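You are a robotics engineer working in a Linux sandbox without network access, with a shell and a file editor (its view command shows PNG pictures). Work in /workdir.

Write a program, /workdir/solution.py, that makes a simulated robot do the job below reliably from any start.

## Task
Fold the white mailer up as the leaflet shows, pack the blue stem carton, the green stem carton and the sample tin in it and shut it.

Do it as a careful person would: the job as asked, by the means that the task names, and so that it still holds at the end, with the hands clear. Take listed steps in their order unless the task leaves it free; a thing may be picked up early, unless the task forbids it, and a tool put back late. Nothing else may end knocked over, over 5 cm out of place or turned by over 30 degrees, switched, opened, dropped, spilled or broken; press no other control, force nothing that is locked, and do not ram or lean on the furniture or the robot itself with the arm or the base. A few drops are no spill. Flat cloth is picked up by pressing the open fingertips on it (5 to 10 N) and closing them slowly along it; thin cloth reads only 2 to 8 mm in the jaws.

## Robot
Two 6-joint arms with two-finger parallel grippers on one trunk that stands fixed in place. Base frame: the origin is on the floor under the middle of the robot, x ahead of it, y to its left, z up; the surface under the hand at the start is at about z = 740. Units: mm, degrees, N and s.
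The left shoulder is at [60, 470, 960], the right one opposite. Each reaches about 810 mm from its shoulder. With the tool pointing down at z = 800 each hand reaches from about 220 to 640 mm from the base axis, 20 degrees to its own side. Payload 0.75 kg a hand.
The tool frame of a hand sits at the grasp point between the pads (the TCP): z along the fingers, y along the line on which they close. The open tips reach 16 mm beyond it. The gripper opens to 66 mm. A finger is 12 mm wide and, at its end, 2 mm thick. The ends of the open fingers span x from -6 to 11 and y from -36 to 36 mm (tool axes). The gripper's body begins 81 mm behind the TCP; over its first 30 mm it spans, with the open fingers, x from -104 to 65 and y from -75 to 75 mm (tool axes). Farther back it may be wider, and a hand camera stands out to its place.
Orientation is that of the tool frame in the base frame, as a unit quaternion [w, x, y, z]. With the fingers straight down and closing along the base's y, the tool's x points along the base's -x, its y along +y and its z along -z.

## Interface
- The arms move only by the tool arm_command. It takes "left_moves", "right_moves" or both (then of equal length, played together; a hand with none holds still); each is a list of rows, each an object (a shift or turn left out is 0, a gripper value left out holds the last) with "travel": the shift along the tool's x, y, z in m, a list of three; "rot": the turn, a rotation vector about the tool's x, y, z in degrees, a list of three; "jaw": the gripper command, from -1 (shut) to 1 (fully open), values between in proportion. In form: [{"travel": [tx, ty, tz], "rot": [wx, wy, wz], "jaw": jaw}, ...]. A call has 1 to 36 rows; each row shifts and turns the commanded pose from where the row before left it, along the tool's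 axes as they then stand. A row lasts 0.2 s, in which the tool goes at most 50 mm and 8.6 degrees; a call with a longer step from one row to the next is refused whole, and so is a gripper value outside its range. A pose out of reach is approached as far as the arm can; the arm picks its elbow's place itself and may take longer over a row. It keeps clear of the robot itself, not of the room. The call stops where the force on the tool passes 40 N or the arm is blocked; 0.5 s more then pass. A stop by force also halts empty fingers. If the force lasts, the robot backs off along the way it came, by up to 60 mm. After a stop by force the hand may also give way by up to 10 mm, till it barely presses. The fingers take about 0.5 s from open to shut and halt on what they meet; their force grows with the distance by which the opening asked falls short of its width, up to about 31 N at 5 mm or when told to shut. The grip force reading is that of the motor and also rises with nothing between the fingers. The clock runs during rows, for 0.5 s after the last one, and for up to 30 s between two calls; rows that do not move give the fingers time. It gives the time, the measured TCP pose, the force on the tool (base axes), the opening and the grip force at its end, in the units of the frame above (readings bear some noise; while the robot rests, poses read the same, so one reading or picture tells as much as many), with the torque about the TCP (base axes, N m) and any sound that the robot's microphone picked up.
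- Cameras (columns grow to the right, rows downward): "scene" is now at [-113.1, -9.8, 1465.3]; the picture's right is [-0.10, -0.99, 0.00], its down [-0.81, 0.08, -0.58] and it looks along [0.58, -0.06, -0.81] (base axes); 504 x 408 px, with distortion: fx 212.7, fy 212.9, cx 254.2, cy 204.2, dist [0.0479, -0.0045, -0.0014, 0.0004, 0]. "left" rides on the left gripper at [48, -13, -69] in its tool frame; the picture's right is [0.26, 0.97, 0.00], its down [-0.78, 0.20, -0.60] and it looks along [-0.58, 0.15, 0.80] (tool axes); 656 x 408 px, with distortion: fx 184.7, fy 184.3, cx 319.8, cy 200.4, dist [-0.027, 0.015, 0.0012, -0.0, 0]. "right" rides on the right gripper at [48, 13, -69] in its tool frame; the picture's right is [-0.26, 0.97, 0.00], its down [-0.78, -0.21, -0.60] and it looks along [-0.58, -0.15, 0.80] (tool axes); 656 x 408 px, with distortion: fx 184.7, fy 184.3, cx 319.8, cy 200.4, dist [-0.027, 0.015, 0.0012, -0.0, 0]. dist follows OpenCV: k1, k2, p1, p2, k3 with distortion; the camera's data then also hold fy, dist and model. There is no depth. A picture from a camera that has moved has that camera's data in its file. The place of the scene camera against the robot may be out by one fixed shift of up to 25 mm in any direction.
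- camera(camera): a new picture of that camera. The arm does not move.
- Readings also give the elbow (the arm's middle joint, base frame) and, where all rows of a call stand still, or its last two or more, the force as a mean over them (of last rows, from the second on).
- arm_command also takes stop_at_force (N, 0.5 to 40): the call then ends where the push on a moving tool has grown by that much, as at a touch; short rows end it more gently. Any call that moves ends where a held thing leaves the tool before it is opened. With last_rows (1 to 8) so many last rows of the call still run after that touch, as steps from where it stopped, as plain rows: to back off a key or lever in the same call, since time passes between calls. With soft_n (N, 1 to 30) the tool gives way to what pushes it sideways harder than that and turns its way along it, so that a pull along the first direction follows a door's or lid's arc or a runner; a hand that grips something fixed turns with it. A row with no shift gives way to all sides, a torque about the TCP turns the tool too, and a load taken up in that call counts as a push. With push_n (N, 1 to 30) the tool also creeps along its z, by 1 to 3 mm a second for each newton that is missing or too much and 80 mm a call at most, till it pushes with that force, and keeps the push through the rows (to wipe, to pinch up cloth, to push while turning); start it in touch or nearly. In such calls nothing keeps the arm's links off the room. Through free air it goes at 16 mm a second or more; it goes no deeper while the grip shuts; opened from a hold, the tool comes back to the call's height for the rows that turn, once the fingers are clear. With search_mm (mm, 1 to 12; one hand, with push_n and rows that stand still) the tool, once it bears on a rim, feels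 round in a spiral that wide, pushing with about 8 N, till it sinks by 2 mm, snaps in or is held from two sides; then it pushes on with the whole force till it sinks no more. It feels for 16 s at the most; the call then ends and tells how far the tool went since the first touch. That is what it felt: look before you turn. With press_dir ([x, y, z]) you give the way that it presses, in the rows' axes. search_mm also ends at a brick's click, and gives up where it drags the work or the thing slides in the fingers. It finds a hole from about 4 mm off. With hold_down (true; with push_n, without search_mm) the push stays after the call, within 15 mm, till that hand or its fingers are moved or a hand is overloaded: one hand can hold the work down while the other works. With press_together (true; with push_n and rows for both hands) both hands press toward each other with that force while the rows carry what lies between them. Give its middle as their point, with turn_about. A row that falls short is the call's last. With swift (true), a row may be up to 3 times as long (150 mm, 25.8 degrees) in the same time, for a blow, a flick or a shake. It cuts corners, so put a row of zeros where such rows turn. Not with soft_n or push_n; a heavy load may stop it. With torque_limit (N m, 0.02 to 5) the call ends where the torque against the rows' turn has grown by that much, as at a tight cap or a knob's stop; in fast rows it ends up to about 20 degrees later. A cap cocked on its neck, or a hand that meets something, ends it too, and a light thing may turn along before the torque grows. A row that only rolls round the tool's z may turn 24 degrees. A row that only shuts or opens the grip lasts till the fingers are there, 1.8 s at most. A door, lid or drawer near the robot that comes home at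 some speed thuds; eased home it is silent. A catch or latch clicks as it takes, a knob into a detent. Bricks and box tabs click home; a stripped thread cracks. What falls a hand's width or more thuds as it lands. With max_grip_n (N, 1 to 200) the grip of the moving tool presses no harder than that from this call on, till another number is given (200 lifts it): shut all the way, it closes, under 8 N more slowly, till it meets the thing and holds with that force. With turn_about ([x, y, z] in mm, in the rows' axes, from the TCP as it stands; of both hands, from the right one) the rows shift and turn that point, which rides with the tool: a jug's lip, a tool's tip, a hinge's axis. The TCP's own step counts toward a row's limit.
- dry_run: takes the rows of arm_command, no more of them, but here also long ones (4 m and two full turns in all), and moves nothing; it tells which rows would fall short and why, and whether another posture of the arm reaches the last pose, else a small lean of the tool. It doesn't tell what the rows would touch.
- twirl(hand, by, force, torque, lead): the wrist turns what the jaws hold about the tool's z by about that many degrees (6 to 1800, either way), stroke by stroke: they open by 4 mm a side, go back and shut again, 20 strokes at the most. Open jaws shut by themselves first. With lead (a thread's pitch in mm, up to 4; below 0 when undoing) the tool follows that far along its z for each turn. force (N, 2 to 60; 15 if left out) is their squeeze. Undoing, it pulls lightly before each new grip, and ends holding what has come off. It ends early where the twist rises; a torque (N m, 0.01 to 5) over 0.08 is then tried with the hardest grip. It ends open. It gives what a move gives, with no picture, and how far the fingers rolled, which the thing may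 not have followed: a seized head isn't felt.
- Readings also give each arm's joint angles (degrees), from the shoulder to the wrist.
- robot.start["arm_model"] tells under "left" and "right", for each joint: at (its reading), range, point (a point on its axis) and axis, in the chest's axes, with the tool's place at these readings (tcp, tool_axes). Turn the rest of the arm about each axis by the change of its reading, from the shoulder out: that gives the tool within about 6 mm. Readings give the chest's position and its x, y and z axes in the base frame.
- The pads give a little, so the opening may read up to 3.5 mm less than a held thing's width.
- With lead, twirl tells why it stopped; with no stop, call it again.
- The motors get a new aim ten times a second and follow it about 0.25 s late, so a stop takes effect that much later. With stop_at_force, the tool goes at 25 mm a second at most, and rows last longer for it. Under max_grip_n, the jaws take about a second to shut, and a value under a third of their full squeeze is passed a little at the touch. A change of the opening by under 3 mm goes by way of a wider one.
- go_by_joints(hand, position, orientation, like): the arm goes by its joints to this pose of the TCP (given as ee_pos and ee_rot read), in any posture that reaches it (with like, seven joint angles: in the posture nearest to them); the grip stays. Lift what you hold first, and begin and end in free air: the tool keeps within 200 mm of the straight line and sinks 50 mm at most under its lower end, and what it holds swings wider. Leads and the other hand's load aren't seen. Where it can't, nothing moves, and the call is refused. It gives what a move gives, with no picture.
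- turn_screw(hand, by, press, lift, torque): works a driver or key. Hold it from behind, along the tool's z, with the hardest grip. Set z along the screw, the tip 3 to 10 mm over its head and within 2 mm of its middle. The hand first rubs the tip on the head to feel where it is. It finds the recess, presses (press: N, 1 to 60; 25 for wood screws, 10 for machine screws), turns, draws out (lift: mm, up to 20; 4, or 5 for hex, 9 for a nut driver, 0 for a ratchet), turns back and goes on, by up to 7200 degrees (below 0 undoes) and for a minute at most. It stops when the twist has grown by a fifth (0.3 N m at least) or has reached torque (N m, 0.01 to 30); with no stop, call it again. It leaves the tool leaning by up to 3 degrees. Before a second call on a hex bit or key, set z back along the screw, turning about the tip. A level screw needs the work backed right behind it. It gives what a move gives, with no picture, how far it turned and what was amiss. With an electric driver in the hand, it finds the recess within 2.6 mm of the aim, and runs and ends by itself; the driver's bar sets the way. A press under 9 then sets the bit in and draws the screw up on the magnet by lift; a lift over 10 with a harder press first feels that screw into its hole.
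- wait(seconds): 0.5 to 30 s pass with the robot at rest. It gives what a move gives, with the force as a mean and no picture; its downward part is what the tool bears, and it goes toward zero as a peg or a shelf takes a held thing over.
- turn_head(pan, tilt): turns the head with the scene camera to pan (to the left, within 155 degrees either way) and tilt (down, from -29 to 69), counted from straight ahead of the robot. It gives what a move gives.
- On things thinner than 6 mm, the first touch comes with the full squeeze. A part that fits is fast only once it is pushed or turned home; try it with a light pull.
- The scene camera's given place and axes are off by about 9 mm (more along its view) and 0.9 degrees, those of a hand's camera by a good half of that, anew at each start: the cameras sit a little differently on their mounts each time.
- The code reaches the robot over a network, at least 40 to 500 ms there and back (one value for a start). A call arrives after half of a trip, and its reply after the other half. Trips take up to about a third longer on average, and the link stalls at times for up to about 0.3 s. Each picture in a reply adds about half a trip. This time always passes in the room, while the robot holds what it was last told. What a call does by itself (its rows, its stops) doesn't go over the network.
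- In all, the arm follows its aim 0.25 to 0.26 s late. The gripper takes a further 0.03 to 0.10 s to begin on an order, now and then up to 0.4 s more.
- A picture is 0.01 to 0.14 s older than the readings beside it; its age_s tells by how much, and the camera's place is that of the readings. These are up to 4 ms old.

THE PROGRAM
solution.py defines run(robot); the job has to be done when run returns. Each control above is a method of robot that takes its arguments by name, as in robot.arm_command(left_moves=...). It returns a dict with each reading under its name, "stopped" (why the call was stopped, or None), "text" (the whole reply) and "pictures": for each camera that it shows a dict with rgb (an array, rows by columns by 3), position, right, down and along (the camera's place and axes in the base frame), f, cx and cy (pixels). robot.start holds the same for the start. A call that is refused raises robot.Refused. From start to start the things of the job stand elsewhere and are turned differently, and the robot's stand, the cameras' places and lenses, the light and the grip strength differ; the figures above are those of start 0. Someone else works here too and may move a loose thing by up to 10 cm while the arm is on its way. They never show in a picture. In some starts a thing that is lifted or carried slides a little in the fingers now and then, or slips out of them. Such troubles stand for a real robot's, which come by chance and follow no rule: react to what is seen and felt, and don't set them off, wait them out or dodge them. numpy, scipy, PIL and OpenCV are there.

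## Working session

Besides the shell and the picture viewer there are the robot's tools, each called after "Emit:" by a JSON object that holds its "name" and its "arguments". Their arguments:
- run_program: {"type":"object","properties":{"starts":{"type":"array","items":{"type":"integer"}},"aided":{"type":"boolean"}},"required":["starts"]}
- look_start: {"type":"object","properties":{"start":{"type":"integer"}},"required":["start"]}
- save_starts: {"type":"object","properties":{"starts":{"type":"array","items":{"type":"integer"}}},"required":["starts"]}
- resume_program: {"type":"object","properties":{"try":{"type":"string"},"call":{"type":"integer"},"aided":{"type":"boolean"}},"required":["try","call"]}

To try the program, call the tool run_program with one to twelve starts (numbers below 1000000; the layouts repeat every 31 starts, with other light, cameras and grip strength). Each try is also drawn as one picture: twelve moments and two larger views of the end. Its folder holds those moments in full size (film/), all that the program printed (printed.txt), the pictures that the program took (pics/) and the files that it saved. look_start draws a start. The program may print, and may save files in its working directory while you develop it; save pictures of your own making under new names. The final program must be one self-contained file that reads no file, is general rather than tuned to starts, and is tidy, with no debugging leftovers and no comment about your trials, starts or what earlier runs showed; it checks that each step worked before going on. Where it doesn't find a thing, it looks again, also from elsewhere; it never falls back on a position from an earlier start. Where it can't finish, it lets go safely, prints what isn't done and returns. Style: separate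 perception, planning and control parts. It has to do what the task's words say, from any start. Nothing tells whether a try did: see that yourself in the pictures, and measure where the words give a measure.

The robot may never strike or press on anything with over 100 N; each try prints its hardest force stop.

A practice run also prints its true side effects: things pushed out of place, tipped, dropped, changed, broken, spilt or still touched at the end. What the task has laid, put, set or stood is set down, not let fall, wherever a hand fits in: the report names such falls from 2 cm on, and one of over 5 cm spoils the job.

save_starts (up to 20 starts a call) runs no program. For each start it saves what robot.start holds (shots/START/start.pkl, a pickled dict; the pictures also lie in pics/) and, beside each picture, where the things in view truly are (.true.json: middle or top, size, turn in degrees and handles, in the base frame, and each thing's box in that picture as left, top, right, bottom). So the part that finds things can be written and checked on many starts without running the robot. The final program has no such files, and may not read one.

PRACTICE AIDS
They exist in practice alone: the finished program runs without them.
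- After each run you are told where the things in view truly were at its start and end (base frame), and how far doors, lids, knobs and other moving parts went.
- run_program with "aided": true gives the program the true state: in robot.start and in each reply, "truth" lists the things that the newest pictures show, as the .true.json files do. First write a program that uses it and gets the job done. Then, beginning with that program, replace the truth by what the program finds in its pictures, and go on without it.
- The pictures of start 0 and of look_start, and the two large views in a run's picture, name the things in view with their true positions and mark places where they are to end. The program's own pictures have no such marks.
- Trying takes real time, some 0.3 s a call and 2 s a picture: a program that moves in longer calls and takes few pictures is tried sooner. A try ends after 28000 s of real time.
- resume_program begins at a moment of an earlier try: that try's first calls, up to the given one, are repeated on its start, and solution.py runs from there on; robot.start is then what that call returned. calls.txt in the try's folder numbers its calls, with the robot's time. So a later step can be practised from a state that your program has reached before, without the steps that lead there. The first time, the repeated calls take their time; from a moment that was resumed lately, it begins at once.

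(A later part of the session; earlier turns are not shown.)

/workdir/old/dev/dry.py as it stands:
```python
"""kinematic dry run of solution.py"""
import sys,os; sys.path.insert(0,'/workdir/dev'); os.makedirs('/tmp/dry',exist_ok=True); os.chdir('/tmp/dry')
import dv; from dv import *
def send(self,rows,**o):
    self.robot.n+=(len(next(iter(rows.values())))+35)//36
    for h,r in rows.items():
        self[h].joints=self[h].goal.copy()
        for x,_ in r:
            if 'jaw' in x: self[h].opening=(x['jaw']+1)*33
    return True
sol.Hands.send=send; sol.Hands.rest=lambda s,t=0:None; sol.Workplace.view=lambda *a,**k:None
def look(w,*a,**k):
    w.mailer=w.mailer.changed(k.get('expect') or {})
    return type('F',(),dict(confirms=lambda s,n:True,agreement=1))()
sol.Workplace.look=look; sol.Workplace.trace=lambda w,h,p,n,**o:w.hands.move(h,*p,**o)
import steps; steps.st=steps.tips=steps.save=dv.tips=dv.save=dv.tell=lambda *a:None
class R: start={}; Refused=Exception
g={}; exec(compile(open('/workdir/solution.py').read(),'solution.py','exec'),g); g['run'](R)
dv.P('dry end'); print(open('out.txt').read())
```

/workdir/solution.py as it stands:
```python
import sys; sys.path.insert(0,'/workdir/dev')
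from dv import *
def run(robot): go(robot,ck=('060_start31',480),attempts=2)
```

```bash
cd /workdir && cat dev/dv.py && cat dev/dry.py && cat o && ls dev runs | head -200
```

```text
"""dev harness: loads src/*.py as module `sol`, logs calls, keeps checkpoints"""
import traceback,sys,glob,types,pickle,os,time,numpy as np
np.set_printoptions(suppress=True,linewidth=200,precision=2)
sol=types.ModuleType('sol');sys.modules['sol']=sol
for f in sorted(glob.glob('/workdir/src/*.py')): exec(compile(open(f).read(),f,'exec'),sol.__dict__)
globals().update({k:v for k,v in sol.__dict__.items() if not k.startswith('__')})
def load(p):
    out=[];f=open(p,'rb')
    while True:
        try: out.append(pickle.load(f))
        except EOFError: return out
class Log:
    def __init__(s,robot,n=0):
        s.r=robot; s.start=robot.start; s.Refused=robot.Refused; s.f=open('log.pkl','wb'); pickle.dump(('start',{},robot.start),s.f); s.last=robot.start; s.n=n; s.truth={}; s.w=None; s.fresh=set(); s.seen=set()
    def note(s,name,**k):
        pickle.dump(('note',dict(name=name,n=s.n,**k),None),s.f); s.f.flush()
    def __getattr__(s,n):
        def f(**k):
            r=getattr(s.r,n)(**k); s.n+=1; pickle.dump((n,dict(k,n=s.n),r),s.f); s.f.flush()
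            if 'left_ee_pos' in r: s.last=r
            if r.get('stopped'): P('STOP',s.n,r['stopped'][:95])
            for l in r['text'].split('\n'):
                if n!='camera' and not l.startswith(('time','left_','right_','chest','head ','stop','left joints','right joints')): P('  >>',s.n,l)
            if r.get('truth'):
                s.fresh={t['name'] for t in r['truth']}; s.seen|=s.fresh; s.truth.update({t['name']:t for t in r['truth']})
            return r
        return f
_out=None
def P(*a):
    global _out
    if _out is None: _out=open('out.txt','w')
    def f(x):
        if isinstance(x,dict): return '{'+', '.join(f'{short(k)} {v:.1f}' if isinstance(v,(float,int)) else f'{k} {v}' for k,v in x.items() if not isinstance(v,(float,int)) or abs(v)>.25)+'}'
        if isinstance(x,float): return f'{x:.2f}'
        return x
    print(*map(f,a),file=_out,flush=True)
def short(k): return k.replace('left ','L').replace('right ','R').replace('front ear','fe').replace('back ear','be')
TN={'front':'front wall','back':'back wall','lid':'lid','tuck':'tuck flap'}
for s_ in HANDS: TN.update({f'{s_} front ear':f'{s_} front ear',f'{s_} back ear':f'{s_} back ear',f'{s_} wing':f'{s_} lid wing',f'{s_} outer':f'{s_} outer wall',f'{s_} top':f'{s_} wall top',f'{s_} inner':f'{s_} inner wall'})
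def true_state(T,only=None):
    m={}
    if 'white mailer' in T:
        t=T['white mailer'];m.update(x=t['centre'][0],y=t['centre'][1],yaw=t['yaw'],dz=t['centre'][2]-741.5 if t['centre'][2]>742 else 0,tilt=t['tilt'])
    for k,n in TN.items():
        n='white mailer '+n
        if n in T and (only is None or n in only): m[k]=T[n]['now']
    return m
def tell(w,label=''):
    r=w.robot;P(r.n,label,'t',r.last['time'],true_state(r.truth,r.fresh))
    r.note('state',label=label,truth=true_state(r.truth),mailer=dict(w.mailer or {}),arms={h:(a.model,a.joints,a.opening) for h,a in w.hands.arms.items()})
def tips(w,*hs):
    B=inverse(w.mailer.frame)
    for h in hs or HANDS: P('    ',h,'tip',(B@w.hands[h].pose)[:3,3].round(1),'goal',(B@w.hands[h].goal_pose)[:3,3].round(1),'F',(B[:3,:3]@w.robot.last[h+'_contact_force']).round(),'w',w.hands[h].opening)
def save(job,label=''):
    w=job.work; r=w.robot;w.robot=w.hands.robot=None; t=job.troubles; job.troubles=None
    pickle.dump((job,r.n,r.truth,label),open(f'ck_{r.n}.pkl','wb'));w.robot=w.hands.robot=r; job.troubles=t
def begin(robot,ck=None):
    sol.print=P
    if ck is None: return sol.Job(Log(robot)),None
    job,n,T,label=pickle.load(open(glob.glob(f'/workdir/runs/{ck[0]}*/ck_{ck[1]}.pkl')[0],'rb')); w=job.work; w.robot=w.hands.robot=Log(robot,n);w.robot.truth=T
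    job.troubles=StepFailed,robot.Refused
    if 'left_ee_pos' in robot.start:
        for a in w.hands.arms.values(): a.read(robot.start)
    for a in w.hands.arms.values(): a.in_step=getattr(a,'in_step',True)
    return job,label
def go(robot,ck=None,until=None,attempts=None):
    job,label=begin(robot,ck); steps=list(job.steps()); r=job.work.robot; t0=time.time()
    if attempts: sol.ATTEMPTS=attempts
    while label and steps[0][0]!=label: steps.pop(0)
    try:
        for what,done,action,*args in steps:
            if until and until in what: save(job,what); P('#',r.n,'UNTIL',what); return job
            def act(*a):
                save(job,what); P('#',r.n,what,f't{r.last.get("time",0):.0f} real{time.time()-t0:.0f}'); action(*a)
            job.do(what,done,act,*args)
        job.free_hands(); P('#',r.n,'ALL DONE',f't{r.last.get("time",0):.0f} real{time.time()-t0:.0f}')
    except Exception as e:
        P('#',r.n,'EXC',repr(e),[f'{os.path.basename(t.filename)}:{t.lineno}' for t in traceback.extract_tb(e.__traceback__)])
    return job
_recover=sol.Job.recover
def recover(self):
    P('  at',[f'{t.name}:{t.lineno}' for t in traceback.extract_tb(sys.exc_info()[2]) if 'src' in t.filename]); _recover(self)
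sol.Job.recover=recover
_view=sol.Workplace.view
def view(self,camera,*a,**k):
    v=_view(self,camera,*a,**k);r=self.robot
    r.note('view',cam=camera,camera=v.camera,spread=v.spread,truth=true_state(r.truth),fresh=true_state(r.truth,r.fresh),mailer=dict(self.mailer or {}),arms={h:(a.model,a.joints,a.opening) for h,a in self.hands.arms.items()});return v
sol.Workplace.view=view

_take=sol.Hands.take
def take(self,reply):
    r=_take(self,reply)
    if hasattr(self.robot,'note'): self.robot.note('servo',truth=true_state(self.robot.truth),d={h:(a.goal.copy(),a.aim.copy(),a.way.copy(),a.joints.copy(),a.push.copy(),a.opening) for h,a in self.arms.items()})
    return r
sol.Hands.take=take

# ---- clearance helpers
from scipy.spatial import ConvexHull
def planes(b): return np.unique(ConvexHull(b).equations.round(5),axis=0)
def sdf(b,p): e=planes(b); return (p@e[:,:3].T+e[:,3]).max(1)
def dense(b,n=7):
    s=np.linspace(0,1,n)[:,None,None,None]; return (s*b[:,None]+(1-s)*b[None]).reshape(-1,3)
PP={}
for i_,(n_,p_) in enumerate(PANELS.items()):
    lo,hi=p_.outline.min(0),p_.outline.max(0); g=cuboid(np.arange(lo[0],hi[0],3),np.arange(lo[1],hi[1],3),[0])
    PP[n_]=np.r_[g[p_.outside_by(g)<0],EDGES.points[EDGES.panel==i_]]
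BN=['f-','f+','r-','r+','rail','wrist','mount','cam','fore','upper']
PLATFORM=cuboid((-300,200),(-700,700),(600,833))
def clear(w,state,mailer=None,lim=8):
    """state {hand:(pose,opening)}"""
    out=[];bl={}
    for h in HANDS:
        a=w.hands[h]
        if h in state:
            j=a.model.posture(state[h][0])
            if j is None: out.append(f'{h} UNREACHABLE'); continue
            if a.model.margin(j)<8 or abs(j[4])<12: out.append(f'{h} joints {j.round()}')
            bl[h]=a.model.blocks(j,state[h][1])
        else: bl[h]=a.model.blocks(a.joints,a.opening)
    for h in bl:
        if h not in state: continue
        for n,b in zip(BN[:9],bl[h]):
            if n[0]!='f' or n=='fore':
                if b[:,2].min()-TABLE_Z<lim: out.append(f'{h[0]}.{n}-table {b[:,2].min()-TABLE_Z:.0f}')
            d=sdf(PLATFORM,dense(b)).min()
            if d<lim+8: out.append(f'{h[0]}.{n}-platform {d:.0f}')
            for pn,f in (mailer or w.mailer).panel_frames().items():
                d=sdf(b,apply(f,PP[pn])).min()-1.5
                if d<(lim if n[:2] not in('f-','f+') else 2): out.append(f'{h[0]}.{n}-{short(pn)} {d:.0f}')
    if len(bl)==2:
        d=min((min(sdf(a,dense(b)).min(),sdf(b,dense(a)).min()),m,n) for m,a in zip(BN[:9],bl['left']) for n,b in zip(BN[:9],bl['right']))
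        if d[0]<25: out.append(f'l.{d[1]}-r.{d[2]} {d[0]:.0f}')
    return '; '.join(out)
def truth(w,*names):
    t=true_state(w.robot.truth,w.robot.fresh); return {short(k):t.get(k,'?') for k in names}
def mir(h,T): return T if h=='right' else np.diag((-1,1,1,1.))@T@np.diag((1,-1,1,1.))
def fin(p,R,op,toward): return pose(np.array(p,float)-R[:,1]*np.sign(R[:,1]@toward)*op/2-R[:,0]*np.clip(R[:,0]@toward*30,-1,1)*4.9,R)
def ftip(w,h,toward):
    T=inverse(w.mailer.frame)@w.hands[h].pose; return (T[:3,3]+T[:3,1]*np.sign(T[:3,1]@toward)*w.hands[h].opening/2+T[:3,0]*np.clip(T[:3,0]@toward*10,-1,1)*4.9).round(1)
def sync(w):
    t=true_state(w.robot.truth); w.mailer=w.mailer.changed({k:v for k,v in t.items() if k in CREASES})
_route=sol.Surroundings.route
def route(self,target,opening,detours):
    r=_route(self,target,opening,detours); s=self.shortfall(r,opening)
    if s>4: P('  !! route short',self.arm.name,round(s),len(r))
    return r
sol.Surroundings.route=route
_spot=sol.Workplace.spot
def spot(self,hand,thing,*a):
    ok=_spot(self,hand,thing,*a); t=self.robot.truth.get(thing.name); p=thing.place
    P(self.robot.n,'spot',thing.name[0],f'{p[0,3]:.0f},{p[1,3]:.0f},{wrapped(bearing(p[:3,0]),180):.0f}' if ok else 'NONE',*([f'true {t["centre"][0]:.0f},{t["centre"][1]:.0f},{wrapped(t["yaw"],180):.0f} z{t["centre"][2]:.0f}'+(f' TILT {t["tilt"]}' if t['tilt'] else '')] if t else []))
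    return ok
sol.Workplace.spot=spot
_look=sol.Workplace.look
def look(self,*cams,**k):
    r=self.robot; before=dict(self.mailer); r.seen=set(); f=_look(self,*cams,**k); t=true_state(r.truth,r.seen); M=self.mailer
    r.note('look',before=before,kw=k,after=dict(M)); ex=k.get('expect') or {}
    P(r.n,f'look {f.agreement:.2f} @{M["x"]:.0f},{M["y"]:.0f},{M["yaw"]:.1f}',*([f'err {M["x"]-t["x"]:.0f},{M["y"]-t["y"]:.0f},{M["yaw"]-t["yaw"]:.0f}'+(f' TILT {t["tilt"]}' if t['tilt'] else '')] if 'x' in t else []),
      *[f'{short(n)} {M[n]:.0f}'+('' if f.confirms(n) else '?')+(f'(TRUE {t[n]:.0f})' if abs(t.get(n,M[n])-M[n])>3 else '') for n in CREASES if n in ex or abs(t.get(n,M[n])-M[n])>3 or abs(M[n]-before[n])>3])
    return f
sol.Workplace.look=look
_play=sol.Hands.play
def play(self,joint_paths,*a,**k):
    msg=set()
    for h,p in joint_paths.items():
        p=np.array([self[h].goal]+list(p))
        if abs(np.diff(p,axis=0)).max()>14: msg.add(f'{h} joint step {abs(np.diff(p,axis=0)).max(0).round()} pitch {abs(p[:,4]).min():.0f}')
        if p[:,2].min()<-56: msg.add(f'{h} far {p[:,2].min():.0f}')
    if msg: P('  !!',self.robot.n+1,*msg)
    return _play(self,joint_paths,*a,**k)
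sol.Hands.play=play
"""kinematic dry run of the job: dry.py START [dx dy dyaw]"""
import sys,os,json; sys.path.insert(0,'/workdir/dev'); os.makedirs('/tmp/dry',exist_ok=True); os.chdir('/tmp/dry')
import dv; from dv import *
CHECK=os.environ.get('CHECK','').split(',')
def send(self,rows,**o):
    self.robot.n+=(len(next(iter(rows.values())))+35)//36
    for h,r in rows.items():
        self[h].joints=self[h].goal.copy()
        for x,_ in r:
            if 'jaw' in x: self[h].opening=(x['jaw']+1)*33
    st=[(f.name,f.lineno) for f in traceback.extract_stack() if '70_' in f.filename or '60_' in f.filename]
    if any(n=='lock_side' for n,_ in st): self.clicks+=1
    if any(n in CHECK for n,_ in st):
        c=clear(W,{h:(self[h].pose,self[h].opening if not any(n=='carry' for n,_ in st) else 36) for h in rows},None,3)
        if c: P('     ',st[-1],c)
sol.Hands.send=send; sol.Hands.rest=lambda s,t=0:None; sol.Workplace.view=lambda *a,**k:None
def look(w,*a,expect=None):
    w.robot.n+=len(a); w.mailer=w.mailer.changed({k:v[1] for k,v in (expect or {}).items()})
    if traceback.extract_stack()[-2].name=='slide_blank':
        n=next_slide(w.mailer,w.blocks()); w.mailer=w.mailer.changed({k:w.mailer[k]+.75*(n[k]-w.mailer[k]) for k in HOME}); P('  slid',{k:w.mailer[k] for k in HOME},[round(gap_to_blank(w.mailer,b)) for b in w.blocks()])
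    return type('F',(),dict(confirms=lambda s,n:True,agreement=1))()
sol.Workplace.look=look; sol.Workplace.has_hold_of=lambda *a:True
def spot(w,h,thing,around,floor):
    if thing.place is None: thing.place=sys._getframe(1).f_locals['place']
    if sys._getframe(1).f_code.co_name=='push_to_back': thing.place=w.mailer.frame@pose((0,35,1.5))
    return True
sol.Workplace.spot=spot
class R: start={}; Refused=KeyError
W=pickle.load(open('/workdir/runs/009_start14/ck_67.pkl','rb'))[0]
T=json.load(open(f'/workdir/shots/{sys.argv[1]}/pics/000_scene.true.json')); T=T if isinstance(T,list) else T.get('things',T); d={t['name']:t for t in T}
W.things=things_to_pack(); W.holds=dict.fromkeys(HANDS); W.hands.clicks=0
for a in W.hands.arms.values(): a.restart(); a.in_step=True
for t in W.things: t.place=pose((*d[t.name]['centre'][:2],740),turn(UP*d[t.name]['yaw']))
m=d['white mailer']; W.mailer=Mailer({'x':m['centre'][0],'y':m['centre'][1],'yaw':m['yaw']})
for k,v in zip(HOME,sys.argv[2:]): HOME[k]+=float(v)
job=object.__new__(Job); job.work=W; job.hands=W.hands; job.locked=set(); job.troubles=(); W.robot=W.hands.robot=Log(R,67); sol.print=P
dv.begin=lambda *a:(job,None); dv.save=lambda *a:None
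go(R,until=os.environ.get('UNTIL')); print(open('out.txt').read())
#!/bin/bash
d=$(ls -d /workdir/runs/* | tail -1); n=$(basename $d | cut -d_ -f1); for d in /workdir/runs/${n}_*; do echo "== $d"; cat $d/out.txt; done; date +%T
dev:
R.pkl
Ts.pkl
__pycache__
cal_005_start0.pkl
cal_005_start21.pkl
cam0.py
dry.py
dv.py
ed.py
feat.npy
force.py
h0.py
hist.py
it.py
lag.py
lk.py
looks.py
mkset.py
mont.py
off.py
opt.py
rect.py
resync.py
servo.py
set
set2
sl.py
t1.py
t10.py
t11.py
t12.py
t13.py
t14.py
t15.py
t16.py
t2.py
t20.py
t3.py
t4.py
t5.py
t6.py
t7.py
t8.py
t9.py
tip.py
txt.py
v1.py
v2.py
v3.py
vs.py
vset.py
where.py

runs:
003_start0
004_start0
005_start0
005_start21
006_start0
007_start0
008_start14
009_start14
010_start14
011_start14
012_start14
013_start14
014_start14
015_start14
016_start14
017_start14
018_start14
019_start14
020_start14
021_start14
022_start14
023_start14
024_start14
025_start14
026_start14
027_start14
028_start14
029_start14
030_start14
031_start14
032_start14
033_start14
034_start14
035_start14
036_start14
037_start14
038_start14
039_start14
040_start14
041_start14
042_start14
043_start14
044_start14
045_start14
046_start14
047_start14
048_start14
049_start14
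050_start14
051_start14
052_start14
053_start14
054_start14
055_start14
056_start14
057_start31
057_start33
057_start35
057_start47
058_start31
059_start31
060_start31
061_start31
```

```bash
cd /workdir && cat runs/061_start31/out.txt | tail -40; ls runs/061_start31 runs/061_start31/film; ls runs/061_start31/pics | tail -30; cat dev/where.py; cat runs/056_start14/out.txt | tail -30
```

```text
# 480 crease the tuck flap t1098 real0
484 look 0.75 @401,-7,-87.1 err 3,-0,-0
510 look 0.62 @405,-10,-87.4 err 8,0,-0 front 83?(TRUE 89) lid -2 tuck 85 Lwing -1(TRUE -11)
# 510 fold the left wing in t1177 real104
513 look 0.79 @400,-10,-86.7 err 3,-0,0 front 83?(TRUE 89) tuck 81 Lwing -13
523 look 0.81 @400,-11,-86.6 err 3,0,0 front 83?(TRUE 89) lid -7 Lwing 84
# 523 fold the left wing in t1215 real163
526 look 0.84 @400,-11,-86.7 err 3,0,0 front 87 Lwing 84?
535 look 0.79 @399,-11,-86.8 err 2,-0,0 lid -7 Lwing 88?
539 look 0.84 @400,-11,-86.7 err 3,0,0 lid -7 Lwing 88?
# 539 fold the right wing in t1246 real213
  !! route short right 7 4
547 look 0.76 @401,-7,-87.1 err 3,2,1 Ltop 84(TRUE 80) Rwing -4
550 look 0.77 @401,-7,-87.4 err 3,2,1
567 look 0.76 @399,-4,-87.5 err 2,2,1 lid -10 Rwing 78(TRUE 83)
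# 567 fold the right wing in t1310 real305
570 look 0.78 @400,-4,-87.3 err 3,2,1 back 89(TRUE 86) Rwing 78?
579 look 0.74 @400,-2,-88.1 err 3,3,-0 back 89(TRUE 86) lid -9 Rwing 88?
583 look 0.79 @399,-3,-87.4 err 2,2,1 back 90(TRUE 86) lid -11 Rwing 88?
# 583 shut the lid t1342 real365
591 look 0.79 @402,-7,-86.9 err 3,0,0 back 90?(TRUE 86) lid -11?(TRUE -5)
608 look 0.74 @355,7,-115.8 err 3,1,0 lid 5 tuck 78?(TRUE -3) Ltop 83(TRUE 95) Linner 98?(TRUE 85)
# 608 shut the lid t1402 real447
619 look 0.69 @325,44,-147.7 err 3,1,0 lid 46?(TRUE 4) tuck 78?(TRUE -17) Lwing 89?(TRUE 98) Ltop 83?(TRUE 95) Linner 98(TRUE 85)
624 look 0.72 @328,43,-147.7 err 6,0,0 lid 5 Lwing 89?(TRUE 98) Ltop 83?(TRUE 95) Linner 98?(TRUE 85)
# 624 EXC StepFailed('2 attempts were not enough') ['dv.py:75', '70_job.py:61']
runs/061_start31:
calls.txt
ck_480.pkl
ck_510.pkl
ck_523.pkl
ck_539.pkl
ck_567.pkl
ck_583.pkl
ck_608.pkl
film
film.png
log.pkl
out.txt
pics
printed.txt
solution.py

runs/061_start31/film:
00_955s.png
01_1064s.png
02_1109s.png
03_1177s.png
04_1215s.png
05_1242s.png
06_1264s.png
07_1311s.png
08_1338s.png
09_1360s.png
10_1438s.png
11_1459s.png
638_scene.json
638_scene.png
640_left.json
640_left.png
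641_right.json
641_right.png
642_scene.json
642_scene.png
649_left.json
649_left.png
650_scene.json
650_scene.png
665_right.json
665_right.png
666_scene.json
666_scene.png
667_left.json
667_left.png
676_right.json
676_right.png
677_scene.json
677_scene.png
678_left.json
678_left.png
681_left.json
681_left.png
682_right.json
682_right.png
683_scene.json
683_scene.png
"""where.py RUN hand a b names...: tip in the true mailer frame per call"""
from dv import *
run,h,a,b=sys.argv[1:5]; L=load(glob.glob(f'/workdir/runs/{run}*/log.pkl')[0]); off=np.array([-.6,3.5,.6]) if 'OFF' not in os.environ else np.array(eval(os.environ['OFF']))
m=[k['arms'][h][0] for n,k,r in L if n=='note' and k['name']=='view'][-1]; last=None
for n,k,r in L:
    if n not in('note','start'): last=(n,k,r)
    elif n=='note' and k['name']=='servo' and int(a)<=k['n']<=int(b) and last:
        t=k['truth']; B=inverse(Mailer({'x':t['x']+off[0],'y':t['y']+off[1],'yaw':t['yaw']+off[2]}).frame); g,aim,_,j,push,op=k['d'][h]
        print(k['n'],''.join(x[0] for x in last[1] if x.endswith('moves')) or last[0][:4],'tip',(B@m.hand(j))[:3,3].round(1),'goal',(B@m.hand(g))[:3,3].round(),'F',(B[:3,:3]@last[2][h+'_contact_force']).round(),op,'@',t['x'],t['y'],t['yaw'],t['tilt'],*[t.get(x) for x in sys.argv[5:]])
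resumed 1084.60 1084.90 0.01
u 42.46
50 95 45 48.20 {lid 49.5, tuck 96.2, front 90.9, back ?, yaw -92.0} 
51 108 43 43.80 {lid 51.4, tuck 110.7, front 90.9, back ?, yaw -92.0} 
52 118 40 42.40 {lid 52.8, tuck 118.7, front 90.9, back ?, yaw -92.0} 
58 116 42 42.80 {lid 57.7, tuck 118.8, front 90.9, back ?, yaw -92.0} 
63 113 41 42.60 {lid 59.1, tuck 117.2, front 90.9, back ?, yaw -92.0} 
68 109 38 42.00 {lid 63.1, tuck 114.7, front 90.9, back ?, yaw -92.0} r.f--tuck 0; r.f+-lid 0; l.rail-r.cam 18
CHECKPOINT  056_start14 494
72 {lid 76.7, tuck 101.1, front 90.9, back ?, yaw -92.0}
     right tip [ 22.1 -42.9  72.3] goal [ 18.  -42.1  76.5] F [14. -6.  3.] w 48.80
80 {lid 84.9, tuck 94.4, front 89.4, back ?, yaw -92.0}
     right tip [ 22.8 -58.3  64.7] goal [ 18.  -57.7  70. ] F [4. 1. 5.] w 48.80
86 {lid 91.3, tuck 88.3, front 89.1, back ?, yaw -92.0}
     right tip [ 22.  -63.   56.7] goal [ 18.  -61.   62.8] F [ 9. -5.  4.] w 48.40
90 {lid 91.4, tuck 88.2, front 89.1, back ?, yaw -92.0}
     right tip [ 21.8 -62.6  56.2] goal [ 18.  -61.1  56.7] F [ 3. -3. 17.] w 48.00
93 {lid 91.5, tuck 88.1, front 89.1, back ?, yaw -92.0}
     right tip [ 21.6 -62.4  55.9] goal [ 18.  -60.8  52.1] F [-3.  1. 25.] w 48.00
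505 look 0.94 @404,-6,-91.3 err -1,3,1 lid 92
     left tip [-86.5  -0.6  64.6] goal [-84.4   1.8  64.7] F [-0.  2. 22.] w 0.00
510 look 0.93 @405,-5,-91.3 err 1,4,1
510  t 1136.20 {x 404.0, y -9.0, yaw -92.0, front 89.1, back 90.9, lid 91.5, tuck 88.1, Lfe 89.5, Lwing 89.1, Louter 89.6, Ltop 81.1, Linner 98.1, Rfe 89.5, Rtop 81.5}
```

```bash
cd /workdir && cat src/30_vision.py
```

```text
# ======================================================================
# Perception: pictures, and the mailer's edges in them
# ======================================================================

EDGE_SPACING = 3.5


def reported_camera(picture):
    left, _, right = np.linalg.svd(np.c_[picture["right"], picture["down"], picture["along"]])
    return pose(picture["position"], left @ right)


def slopes_of(image, blur):
    """The image's gradient, with strong edges levelled off."""
    slopes = np.array([gaussian_filter(image, blur, order=order) for order in ((0, 1), (1, 0))]) * blur
    return slopes / (np.hypot(*slopes) + 0.04)


class View:
    """A picture with its camera's place and a mask of what the robot hides."""

    def __init__(self, picture, camera, spread):
        self.rgb = np.asarray(picture["rgb"])
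        self.shade = np.log(gaussian_filter(self.rgb.mean(2), 0.6) + 40)
        self.focal = np.array([picture["f"], picture.get("fy", picture["f"])])
        self.centre = np.array([picture["cx"], picture["cy"]])
        self.distortion = np.array(picture.get("dist", np.zeros(5)), float)
        self.camera, self.reported = camera, reported_camera(picture)
        self.spread = np.repeat(spread, 3).astype(float)
        self.robot_depth = np.full(self.shade.shape, np.inf, np.float32)
        self.filtered = {}

    def slopes(self, blur):
        if ("slopes", blur) not in self.filtered:
            self.filtered["slopes", blur] = slopes_of(self.shade, blur)
        return self.filtered["slopes", blur]

    def brownness(self, blur):
        """From 0 to 1: how much browner than its surroundings each pixel is."""
        if ("brown", blur) not in self.filtered:
            red, _, blue = np.moveaxis(self.rgb + 15.0, 2, 0)
            tint = gaussian_filter(np.log(red / blue), 0.8 * blur)
            around = cv2.medianBlur(np.clip(tint * 200 + 100, 0, 255).astype(np.uint8), 31) / 200 - 0.5
            self.filtered["brown", blur] = np.clip((tint - around - 0.02) / 0.2, 0, 1)
        return self.filtered["brown", blur]

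    def with_shade(self, shade):
        other = copy.copy(self)
        other.shade, other.filtered = shade, {}
        return other

    def pixels(self, points, camera=None):
        local = apply(inverse(self.camera if camera is None else camera), points)
        depth = np.maximum(local[..., 2], np.hypot(local[..., 0], local[..., 1]) / 2.6 + 1e-6)
        x, y = local[..., 0] / depth, local[..., 1] / depth
        k1, k2, p1, p2, k3 = self.distortion
        r2 = x * x + y * y
        radial = 1 + r2 * (k1 + r2 * (k2 + r2 * k3))
        return np.stack([x * radial + 2 * p1 * x * y + p2 * (r2 + 2 * x * x),
                         y * radial + 2 * p2 * x * y + p1 * (r2 + 2 * y * y)], -1) * self.focal + self.centre

    def hide(self, blocks, margin=3):
        """Note convex blocks of the robot that may stand in front of things."""
        share = np.linspace(0, 1, 9)[:, None, None, None]
        for block in blocks:
            points = (share * block[:, None] + (1 - share) * block[None]).reshape(-1, 3)
            local = apply(inverse(self.camera), points)
            ahead = local[:, 2] > 1
            if ahead.sum() < 3:
                continue
            hull = cv2.convexHull(np.round(self.pixels(points[ahead])).astype(np.int32))
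            cover = cv2.fillConvexPoly(np.zeros(self.shade.shape, np.uint8), hull, 1)
            cover = cv2.polylines(cover, [hull], True, 1, 2 * margin) > 0
            self.robot_depth[cover] = np.minimum(self.robot_depth[cover], np.linalg.norm(local[ahead], axis=1).min())

    def shows(self, points, camera=None):
        """Which points lie in the picture and not behind the robot."""
        camera = self.camera if camera is None else camera
        column, row = np.moveaxis(np.round(self.pixels(points, camera)).astype(int), -1, 0)
        height, width = self.shade.shape
        inside = (column > 2) & (column < width - 3) & (row > 2) & (row < height - 3)
        depth = self.robot_depth[row.clip(0, height - 1), column.clip(0, width - 1)]
        return inside & (np.linalg.norm(points - camera[:3, 3], axis=-1) < depth)

    def across(self, points, along, outward, camera=None):
        """Pixels of edge points, and the edges' outward normals in the picture."""
        pixels = self.pixels(points, camera)
        normals = unit(self.pixels(points + along, camera) - pixels)[:, ::-1] * (1, -1)
        flip = np.sign(((self.pixels(points + outward, camera) - pixels) * normals).sum(1))
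        return pixels, normals * flip[:, None]


def sample(image, pixels):
    return map_coordinates(image, [pixels[..., 1], pixels[..., 0]], order=1, mode="nearest")


def outline_samples(outline, spacing):
    """Points along a closed anticlockwise outline, with their tangents and outward normals."""
    points, tangents = [], []
    for start, end in zip(outline, np.roll(outline, -1, 0)):
        count = max(1, round(np.linalg.norm(end - start) / spacing))
        points += [start + (end - start) * (index + 0.5) / count for index in range(count)]
        tangents += [unit(end - start)] * count
    points, tangents = (np.pad(np.array(part), ((0, 0), (0, 1))) for part in (points, tangents))
    return points, tangents, np.cross(tangents, UP)


class CardEdges:
    """Sample points on the cut edges and creases of all panels."""

    def __init__(self):
        parts, names = [], list(PANELS)
        for index, (name, panel) in enumerate(PANELS.items()):
            for outline in [panel.outline] + (SLOTS if name == "floor" else []):
                points, along, outward = outline_samples(outline, EDGE_SPACING)
                neighbour = np.full(len(points), -1)
                for key, other in PANELS.items():
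                    if key == panel.parent or other.parent == name:
                        neighbour[other.outside_by(points + 0.5 * outward) < 0] = names.index(key)
                parts.append((points, along, outward, neighbour, np.full(len(points), index)))
        self.points, self.along, self.outward, self.neighbour, self.panel = map(np.concatenate, zip(*parts))
        self.moved_by = np.zeros((len(PANELS), len(CREASES)), bool)
        for index, name in enumerate(PANELS):
            while name != "floor":
                self.moved_by[index, CREASES.index(name)] = True
                name = PANELS[name].parent

    def panels_moved_by(self, creases):
        return self.moved_by[:, [CREASES.index(name) for name in creases]].any(1)


EDGES = CardEdges()
ALL_PANELS = np.ones(len(PANELS), bool)


def card_on_rays(frames, eye, points, own_panels):
    """Which points have another panel in front of them, and which have one behind them."""
    before, behind = np.zeros((2, len(points)), bool)
    for index, (name, frame) in enumerate(frames.items()):
        start, ends = (eye - frame[:3, 3]) @ frame[:3, :3], (points - frame[:3, 3]) @ frame[:3, :3]
        share = start[2] / (start[2] - ends[:, 2] + 1e-9)
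        hit = PANELS[name].outside_by(start + (ends - start) * share[:, None]) < np.where(share < 1, 1.0, -1.0)
        hit &= (share > 0) & (own_panels != index).all(0)
        before |= hit & (share < 1)
        behind |= hit & (share >= 1)
    return before, behind


class Contours:
    """The edge samples of some panels that a camera should see.

    A cut edge shows as a dark brown band, so the picture grows darker from
    the panel's face onto the band, and from any card behind onto it too.
    """

    def __init__(self, frames, view, camera, panels=ALL_PANELS):
        eye, stack = camera[:3, 3], np.array(list(frames.values()))
        own = stack[EDGES.panel]
        along, outward, middle = (np.einsum("nij,nj->ni", own[:, :3, :3], part)
                                  for part in (EDGES.along, EDGES.outward, EDGES.points))
        middle = middle + own[:, :3, 3]
        sight = unit(eye - middle)
        face = own[:, :3, 2] * np.sign(dot(sight, own[:, :3, 2]))[:, None]
        cut = EDGES.neighbour < 0
        corner = ~cut & (dot(sight, own[:, :3, 2]) < 0) & (dot(sight, stack[EDGES.neighbour, :3, 2]) > 0)
        band = cut * dot(sight, outward) * 2 * HALF_THICK * view.focal[0] / np.linalg.norm(eye - middle, axis=1)
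        near = np.flatnonzero(panels[EDGES.panel] & ((cut | corner) & (dot(sight, face) > 0.12) | (band > 1.5)))
        index = np.r_[near, np.flatnonzero(panels[EDGES.panel] & (band > 1.5) & (middle[:, 2] > TABLE_Z + 8))]
        side = np.where(np.arange(len(index)) < len(near), 1, -1)[:, None]
        bulge = np.where(corner[:, None], unit(face + outward - sight * dot(sight, face + outward)[:, None]), face)
        points = middle[index] + side * HALF_THICK * bulge[index]
        outward = side * (outward - face * (band > 0)[:, None])[index]
        hidden, on_card = card_on_rays(frames, eye, points, np.array([EDGES.panel[index], EDGES.neighbour[index]]))
        from_face = (side[:, 0] > 0) & (dot(sight, face) > 0.12)[index]
        darker = np.where(from_face, (band[index] > 0.7) | ~on_card & (face[index, 2] > 0.8), on_card)
        keep = ~hidden & view.shows(points, camera)
        self.view, self.camera = view, camera
        self.panel, self.points, self.darker = EDGES.panel[index[keep]], points[keep], darker[keep]
        self.pixels, self.normals = view.across(self.points, along[index[keep]], outward[keep], camera)
        lengths = np.linalg.norm(view.pixels(self.points + along[index[keep]] * EDGE_SPACING, camera) - self.pixels, axis=1)
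        self.weights = np.clip(lengths / 3, 0, 1) * np.where(darker | ~on_card, 1, 0.4)[keep]
        self.bands = middle[index[keep & (side[:, 0] < 0)]]

    def support(self, blur, motions=np.eye(4)[None]):
        """How well the picture bears the contours out, after each of some rigid motions."""
        def moved(points):
            return self.view.pixels(points @ motions[:, :3, :3].transpose(0, 2, 1) + motions[:, None, :3, 3], self.camera)

        slopes = np.stack([sample(slope, moved(self.points)) for slope in self.view.slopes(blur)], -1)
        drop, skew = -dot(slopes, self.normals), np.abs(dot(slopes, self.normals[:, ::-1] * (1, -1)))
        evidence = np.maximum(drop, -np.where(self.darker, 0.4, 0.7) * drop) - 0.4 * skew - 0.25
        brown = np.sqrt(sample(self.view.brownness(blur), moved(self.bands))) - 0.4
        return evidence @ self.weights + 1.5 * brown.sum(1)


def find_steps(view, pixels, normals, reach, darker=True):
    """Along each normal, the offset and strength of the best step in brightness."""
    pitch = 0.25 if reach < 5 else 0.5
    offsets = np.arange(-reach - 1, reach + 1.01, pitch)
    profiles = np.exp(sample(view.shade, pixels[:, None] + normals[:, None] * offsets[:, None]))
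    slopes = -gaussian_filter1d(profiles, 0.5 / pitch, axis=1, order=1, mode="nearest") / pitch
    slopes = np.where(np.reshape(darker, (-1, 1)), slopes, np.abs(slopes)) / profiles.max(1, keepdims=True)
    peaks = np.zeros_like(slopes)
    peaks[:, 1:-1] = slopes[:, 1:-1] * (slopes[:, 1:-1] >= np.maximum(slopes[:, :-2], slopes[:, 2:]))
    best = (np.sqrt(peaks.clip(0, 0.12)) * np.exp(-0.4 * (offsets / reach) ** 2)).argmax(1)
    return offsets[best], peaks[np.arange(len(best)), best]


def pull_on_points(view, camera, points, normals):
    """How far each pixel moves along its normal when its point moves along x, y and z."""
    pixels = view.pixels(points, camera)
    return np.stack([dot(view.pixels(points + 0.1 * axis, camera) - pixels, normals) * 10 for axis in np.eye(3)], 1)


class Fit:
    """The mailer's model, and the cameras' places, drawn onto the edges in some views."""

    def __init__(self, views, guess, spread, reaches=(10, 7, 5, 3, 2, 2), panels=ALL_PANELS):
        self.views, self.mailer, self.panels = views, Mailer(guess), panels
        self.margins = {}
        self.camera_steps = np.zeros((len(views), 6))
        self.guess = np.array([guess[name] for name in FREEDOMS])
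        spreads = [[spread.get(name, 1e-3) for name in FREEDOMS]] + [view.spread for view in views]
        self.prior = np.concatenate(spreads) ** -2.0
        for reach in reaches:
            self.improve(reach)

    @property
    def cameras(self):
        return [nudged(view.camera, step) for view, step in zip(self.views, self.camera_steps)]

    def improve(self, reach):
        count = len(FREEDOMS)
        values = np.array([self.mailer[name] for name in FREEDOMS])
        self.information = np.diag(self.prior)
        gradient = -self.prior * np.r_[values - self.guess, self.camera_steps.ravel()]
        frames = self.mailer.panel_frames()
        pivots = np.array([apply(frames[name], PANELS[name].pivot) for name in CREASES])
        axes = np.array([frames[name][:3, :3] @ PANELS[name].axis for name in CREASES])
        self.expected, self.found = np.zeros((2, len(PANELS)))
        for number, (view, camera) in enumerate(zip(self.views, self.cameras)):
            seen = Contours(frames, view, camera, self.panels)
            if len(seen.points) == 0:
                continue
            offsets, strength = find_steps(view, seen.pixels, seen.normals, reach, seen.darker)
            pull = pull_on_points(view, camera, seen.points, seen.normals)
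            rows = np.zeros((len(pull), len(self.prior)))
            rows[:, :6] = np.c_[pull, np.cross(seen.points - frames["floor"][:3, 3], pull)]
            swing = np.einsum("nkj,nj->nk", np.cross(axes, seen.points[:, None] - pivots), pull)
            rows[:, 6:count] = swing * EDGES.moved_by[seen.panel]
            rows[:, 3:count] *= RAD
            first = count + 6 * number
            rows[:, first:first + 6] = -np.c_[pull, np.cross(seen.points - camera[:3, 3], pull) * RAD]
            scale = max(0.5, reach / 3)
            weights = seen.weights * np.clip(strength / 0.05, 0, 1) / (1 + (offsets / scale) ** 2) ** 2 / (2 * scale) ** 2
            self.information += rows.T @ (rows * weights[:, None])
            gradient += rows.T @ (weights * offsets)
            self.expected += np.bincount(seen.panel, seen.weights, len(PANELS))
            self.found += np.bincount(seen.panel, seen.weights * (strength > 0.02) * (np.abs(offsets) < 1.3), len(PANELS))
        step = np.linalg.solve(self.information, gradient)
        self.mailer = Mailer(zip(FREEDOMS, values + step[:count]))
        self.camera_steps += step[count:].reshape(-1, 6)

    @property
    def agreement(self):
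        """The share of the edges in view that lie where the model has them."""
        return self.found.sum() / max(self.expected.sum(), 1)

    def confirms(self, name):
        """Whether the edges that a crease moves were seen where the model has them."""
        moved = EDGES.panels_moved_by([name])
        return self.found[moved].sum() > max(8, 0.55 * self.expected[moved].sum()) and self.margins.get(name, np.inf) > 2

    def doubts(self):
        """The creases of the panels that should show but do not."""
        return [name for name, found, expected in zip(CREASES, self.found[1:], self.expected[1:]) if found < 0.5 * (expected - 8)]


def best_place(views, guess, panels, shifts, turns):
    """The mailer after the shift and turn on the table that the views bear out best."""
    steps = cuboid(shifts, shifts, turns)
    frame, contours = guess.frame, [Contours(guess.panel_frames(), view, view.camera, panels) for view in views]
    motions = np.array([nudged(frame, np.array([x, y, 0, 0, 0, yaw])) for x, y, yaw in steps]) @ inverse(frame)
    support = [sum(seen.support(2.0, part) for seen in contours) for part in np.array_split(motions, len(shifts))]
    x, y, yaw = steps[np.argmax(np.concatenate(support))]
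    return guess.changed({"x": guess["x"] + x, "y": guess["y"] + y, "yaw": guess["yaw"] + yaw})


def search_mailer(view, guess, unknown):
    """Find the mailer in a view from afar after it has been moved."""
    known = ~EDGES.panels_moved_by(unknown)
    rough = best_place([view], guess, known, np.arange(-184, 185, 8), np.arange(-44, 45, 4))
    return best_place([view], rough, known, np.arange(-9, 10, 3), np.arange(-6, 7, 2))


def search_creases(fit, guess, ranges):
    """The mailer with the angles that the views bear out best, and by how much each beats its rivals."""
    def scan(mailer, name, unknown):
        angles, panels = np.arange(*ranges[name], 1.5), ~EDGES.panels_moved_by(unknown)
        states = [mailer.changed({name: angle}) for angle in angles]
        support = [sum(Contours(frames, view, camera, panels).support(1.3)[0] for view, camera in zip(fit.views, cameras))
                   for frames in map(Mailer.panel_frames, states)]
        surprise = [sum(abs(state[each] - guess[each]) for each in ranges) / 20 for state in states]
        return angles, states, np.subtract(support, surprise)

    names, cameras = [name for name in CREASES if name in ranges], fit.cameras
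    candidates, margins = [fit.mailer], {}
    for index, name in enumerate(names):
        peaks = []
        for mailer in candidates:
            _, states, merits = scan(mailer, name, names[index + 1:])
            peaks += [(merits[at], states[at]) for at in np.flatnonzero(merits == maximum_filter1d(merits, 7))]
        peaks.sort(key=lambda peak: -peak[0])
        candidates = [state for merit, state in peaks[:3] if merit > peaks[0][0] - 20]
    mailer = candidates[0]
    for name in names:
        angles, states, merits = scan(mailer, name, [])
        mailer = states[merits.argmax()]
        margins[name] = merits.max() - merits[np.abs(angles - mailer[name]) > 8].max()
    return mailer, margins


def refit_mailer(views, guess, ranges):
    """Find the mailer again after it may have strayed; some creases may stand anywhere in a range."""
    def spreads(mailer):
        creases = {name: 3.0 if abs(mailer[name]) > 3 or name in ranges else 1.0 for name in CREASES}
        return {**creases, "x": 3.0, "y": 3.0, "yaw": 1.5}

    known = ~EDGES.panels_moved_by(ranges)
    placed = best_place(views, guess, known, np.linspace(-8, 8, 9), np.linspace(-5, 5, 9))
    mailer, margins = search_creases(Fit(views, placed, spreads(guess), (5, 3, 2), known), guess, ranges)
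    fit = Fit(views, mailer, spreads(mailer), (3, 3, 2, 2))
    fit.margins = margins
    return fit


def find_flat_blank(view):
    """Search the whole table for the outline of the flat blank."""
    cell, half = 4.0, 75
    xs, ys = np.arange(-100, 950, cell), np.arange(-800, 650, cell)
    grid = np.stack([*np.meshgrid(xs, ys), np.full((len(ys), len(xs)), TABLE_Z)], -1)
    slopes = (slopes_of(sample(view.shade, view.pixels(grid)), 1.5) * view.shows(grid)).astype(np.float32)
    beside = EDGES.points + 5 * EDGES.outward
    free = np.all([panel.outside_by(beside) > 0 for panel in PANELS.values()], 0)
    found = []
    for yaw in np.arange(-180, 180, 3.0):
        cells = np.round(EDGES.points[free] @ turn(UP * yaw).T / cell).astype(int) + half
        pattern = np.zeros((2, 2 * half + 1, 2 * half + 1), np.float32)
        pattern[:, cells[:, 1], cells[:, 0]] = -(EDGES.outward[free] @ turn(UP * yaw).T)[:, :2].T
        score = sum(cv2.matchTemplate(slope, part, cv2.TM_CCORR) for slope, part in zip(slopes, pattern))
        row, column = np.unravel_index(score.argmax(), score.shape)
        found.append((score.max() / np.hypot(*pattern).sum(), xs[column + half], ys[row + half], yaw))
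    _, x, y, yaw = max(found)
    return Fit([view], Mailer({"x": x, "y": y, "yaw": yaw}), {"x": 50, "y": 50, "yaw": 10}, (5, 4, 3, 2, 2))


def locate_camera(view, mailer):
    """Find where a hand's camera truly is from the flat blank that it sees."""
    seen = Contours(mailer.panel_frames(), view, view.camera)
    points, normals = seen.points, seen.normals
    slopes = view.slopes(2.5) * np.isinf(view.robot_depth)
    angles = np.arange(-2.5 * view.spread[3], 2.51 * view.spread[3], 1.25)

    def score(step):
        pixels = view.pixels(points[::2], nudged(view.camera, step))
        return -sum(sample(slope, pixels) @ normal for slope, normal in zip(slopes, normals[::2].T))

    view.camera = nudged(view.camera, max((np.r_[0, 0, 0, view.camera[:3, :3] @ lean]
                                           for lean in cuboid(angles, angles, (-6, -3, 0, 3, 6))), key=score))
    view.spread = np.repeat((20.0, 5.0), 3)
    return Fit([view], mailer, {}, (14, 10, 8, 6, 4, 3, 2, 2))


def locate_fingers(views, mount, opening):
    """Find a camera's place on its hand from the outline of the open fingertips."""
    near, far = np.array([4.85, 0, 0]), np.array([-4.85, 0, 0])
    edges = [(near, near + (7.2, 11.9, -30), (1, 1, 0.5)), (far, far + (-10.7, 2.8, -30), (-1, -1, 0)),
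             (near, far, (0, -1, 1))]
    samples = [((start + (end - start) * share + (0, opening / 2, 0)) * (1, side, 1),
                unit(end - start) * (1, side, 1), np.multiply(outward, (1, side, 1)))
               for start, end, outward in edges for side in (-1, 1) for share in np.linspace(0.15, 0.85, 10)]
    points, along, outward = map(np.array, zip(*samples))
    view = views[0].with_shade(np.percentile([other.shade for other in views], 80, axis=0))
    slopes = view.slopes(2.0)
    _, normals = view.across(points, along, -outward, mount)
    shifts = cuboid(*[np.arange(-15, 15.1, 1.0)] * 3)
    pixels = view.pixels(points - shifts[:, None], mount)
    scores = -sum(sample(slope, pixels) @ normal for slope, normal in zip(slopes, normals.T))
    step = np.r_[shifts[scores.argmax()], 0, 0, 0]
    prior = np.repeat((20.0, 1.0), 3) ** -2
    for reach in (4, 3, 2, 2):
        camera = nudged(mount, step)
        pixels, normals = view.across(points, along, -outward, camera)
        offsets, strength = find_steps(view, pixels, normals, reach)
        pull = pull_on_points(view, camera, points, normals)
        rows = -np.c_[pull, np.cross(points - camera[:3, 3], pull) * RAD]
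        weights = np.clip(strength / 0.05, 0, 1) / (1 + offsets ** 2) ** 2
        information = rows.T @ (rows * weights[:, None]) + np.diag(prior)
        step += np.linalg.solve(information, rows.T @ (weights * offsets) - prior * step)
    return nudged(mount, step), information


class Calibration:
    """Learns both arms' errors from where their cameras were found to be."""

    def __init__(self, models, mailer):
        self.models, self.mailer, self.first_guess = models, mailer, mailer
        self.sightings, self.mounts = [], {}

    @staticmethod
    def weight(information, floor):
        covariance = np.linalg.inv(information) + np.diag(np.repeat(floor, 3) ** 2)
        return np.linalg.cholesky(np.linalg.inv(covariance)).T

    def add_sighting(self, hand, joints, fit):
        on_blank = inverse(fit.mailer.frame) @ fit.cameras[0]
        self.sightings.append((hand, joints, on_blank, self.weight(fit.information[-6:, -6:], (0.3, 0.08))))

    def add_mount(self, hand, mount, information):
        self.mounts[hand] = mount, self.weight(information, (0.1, 0.02))

    def unpack(self, values):
        place = {name: self.first_guess[name] + value for name, value in zip(("x", "y", "yaw"), values)}
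        return self.first_guess.changed(place), dict(zip(HANDS, values[3:].reshape(2, -1)))

    def misfit(self, values):
        mailer, errors = self.unpack(values)
        frame = mailer.frame
        parts = [values[:3] / (20, 20, 3)] + [errors[hand] / ArmModel.ERROR_SPREAD for hand in HANDS]
        parts += [weight @ difference(self.models[hand].mount(errors[hand]), mount)
                  for hand, (mount, weight) in self.mounts.items()]
        parts += [weight @ difference(self.models[hand].camera(joints, errors[hand]), frame @ on_blank)
                  for hand, joints, on_blank, weight in self.sightings]
        return np.concatenate(parts)

    def solve(self):
        """Update the arms' models and the blank's place; give each sighting's misfit."""
        place = [self.mailer[name] - self.first_guess[name] for name in ("x", "y", "yaw")]
        values = np.concatenate([place] + [self.models[hand].errors for hand in HANDS])
        for tolerance in (np.inf, 6, 3):
            misfit = self.misfit(values)
            rows = np.array([self.misfit(values + 0.01 * axis) - misfit for axis in np.eye(len(values))]).T * 100
            weights = 1 / np.sqrt(1 + (misfit / tolerance) ** 2)
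            values -= np.linalg.lstsq(rows * weights[:, None], misfit * weights, rcond=None)[0]
        self.mailer, errors = self.unpack(values)
        for hand in HANDS:
            self.models[hand].errors = errors[hand]
        return np.sqrt((self.misfit(values)[-6 * len(self.sightings):].reshape(-1, 6) ** 2).mean(1))
```

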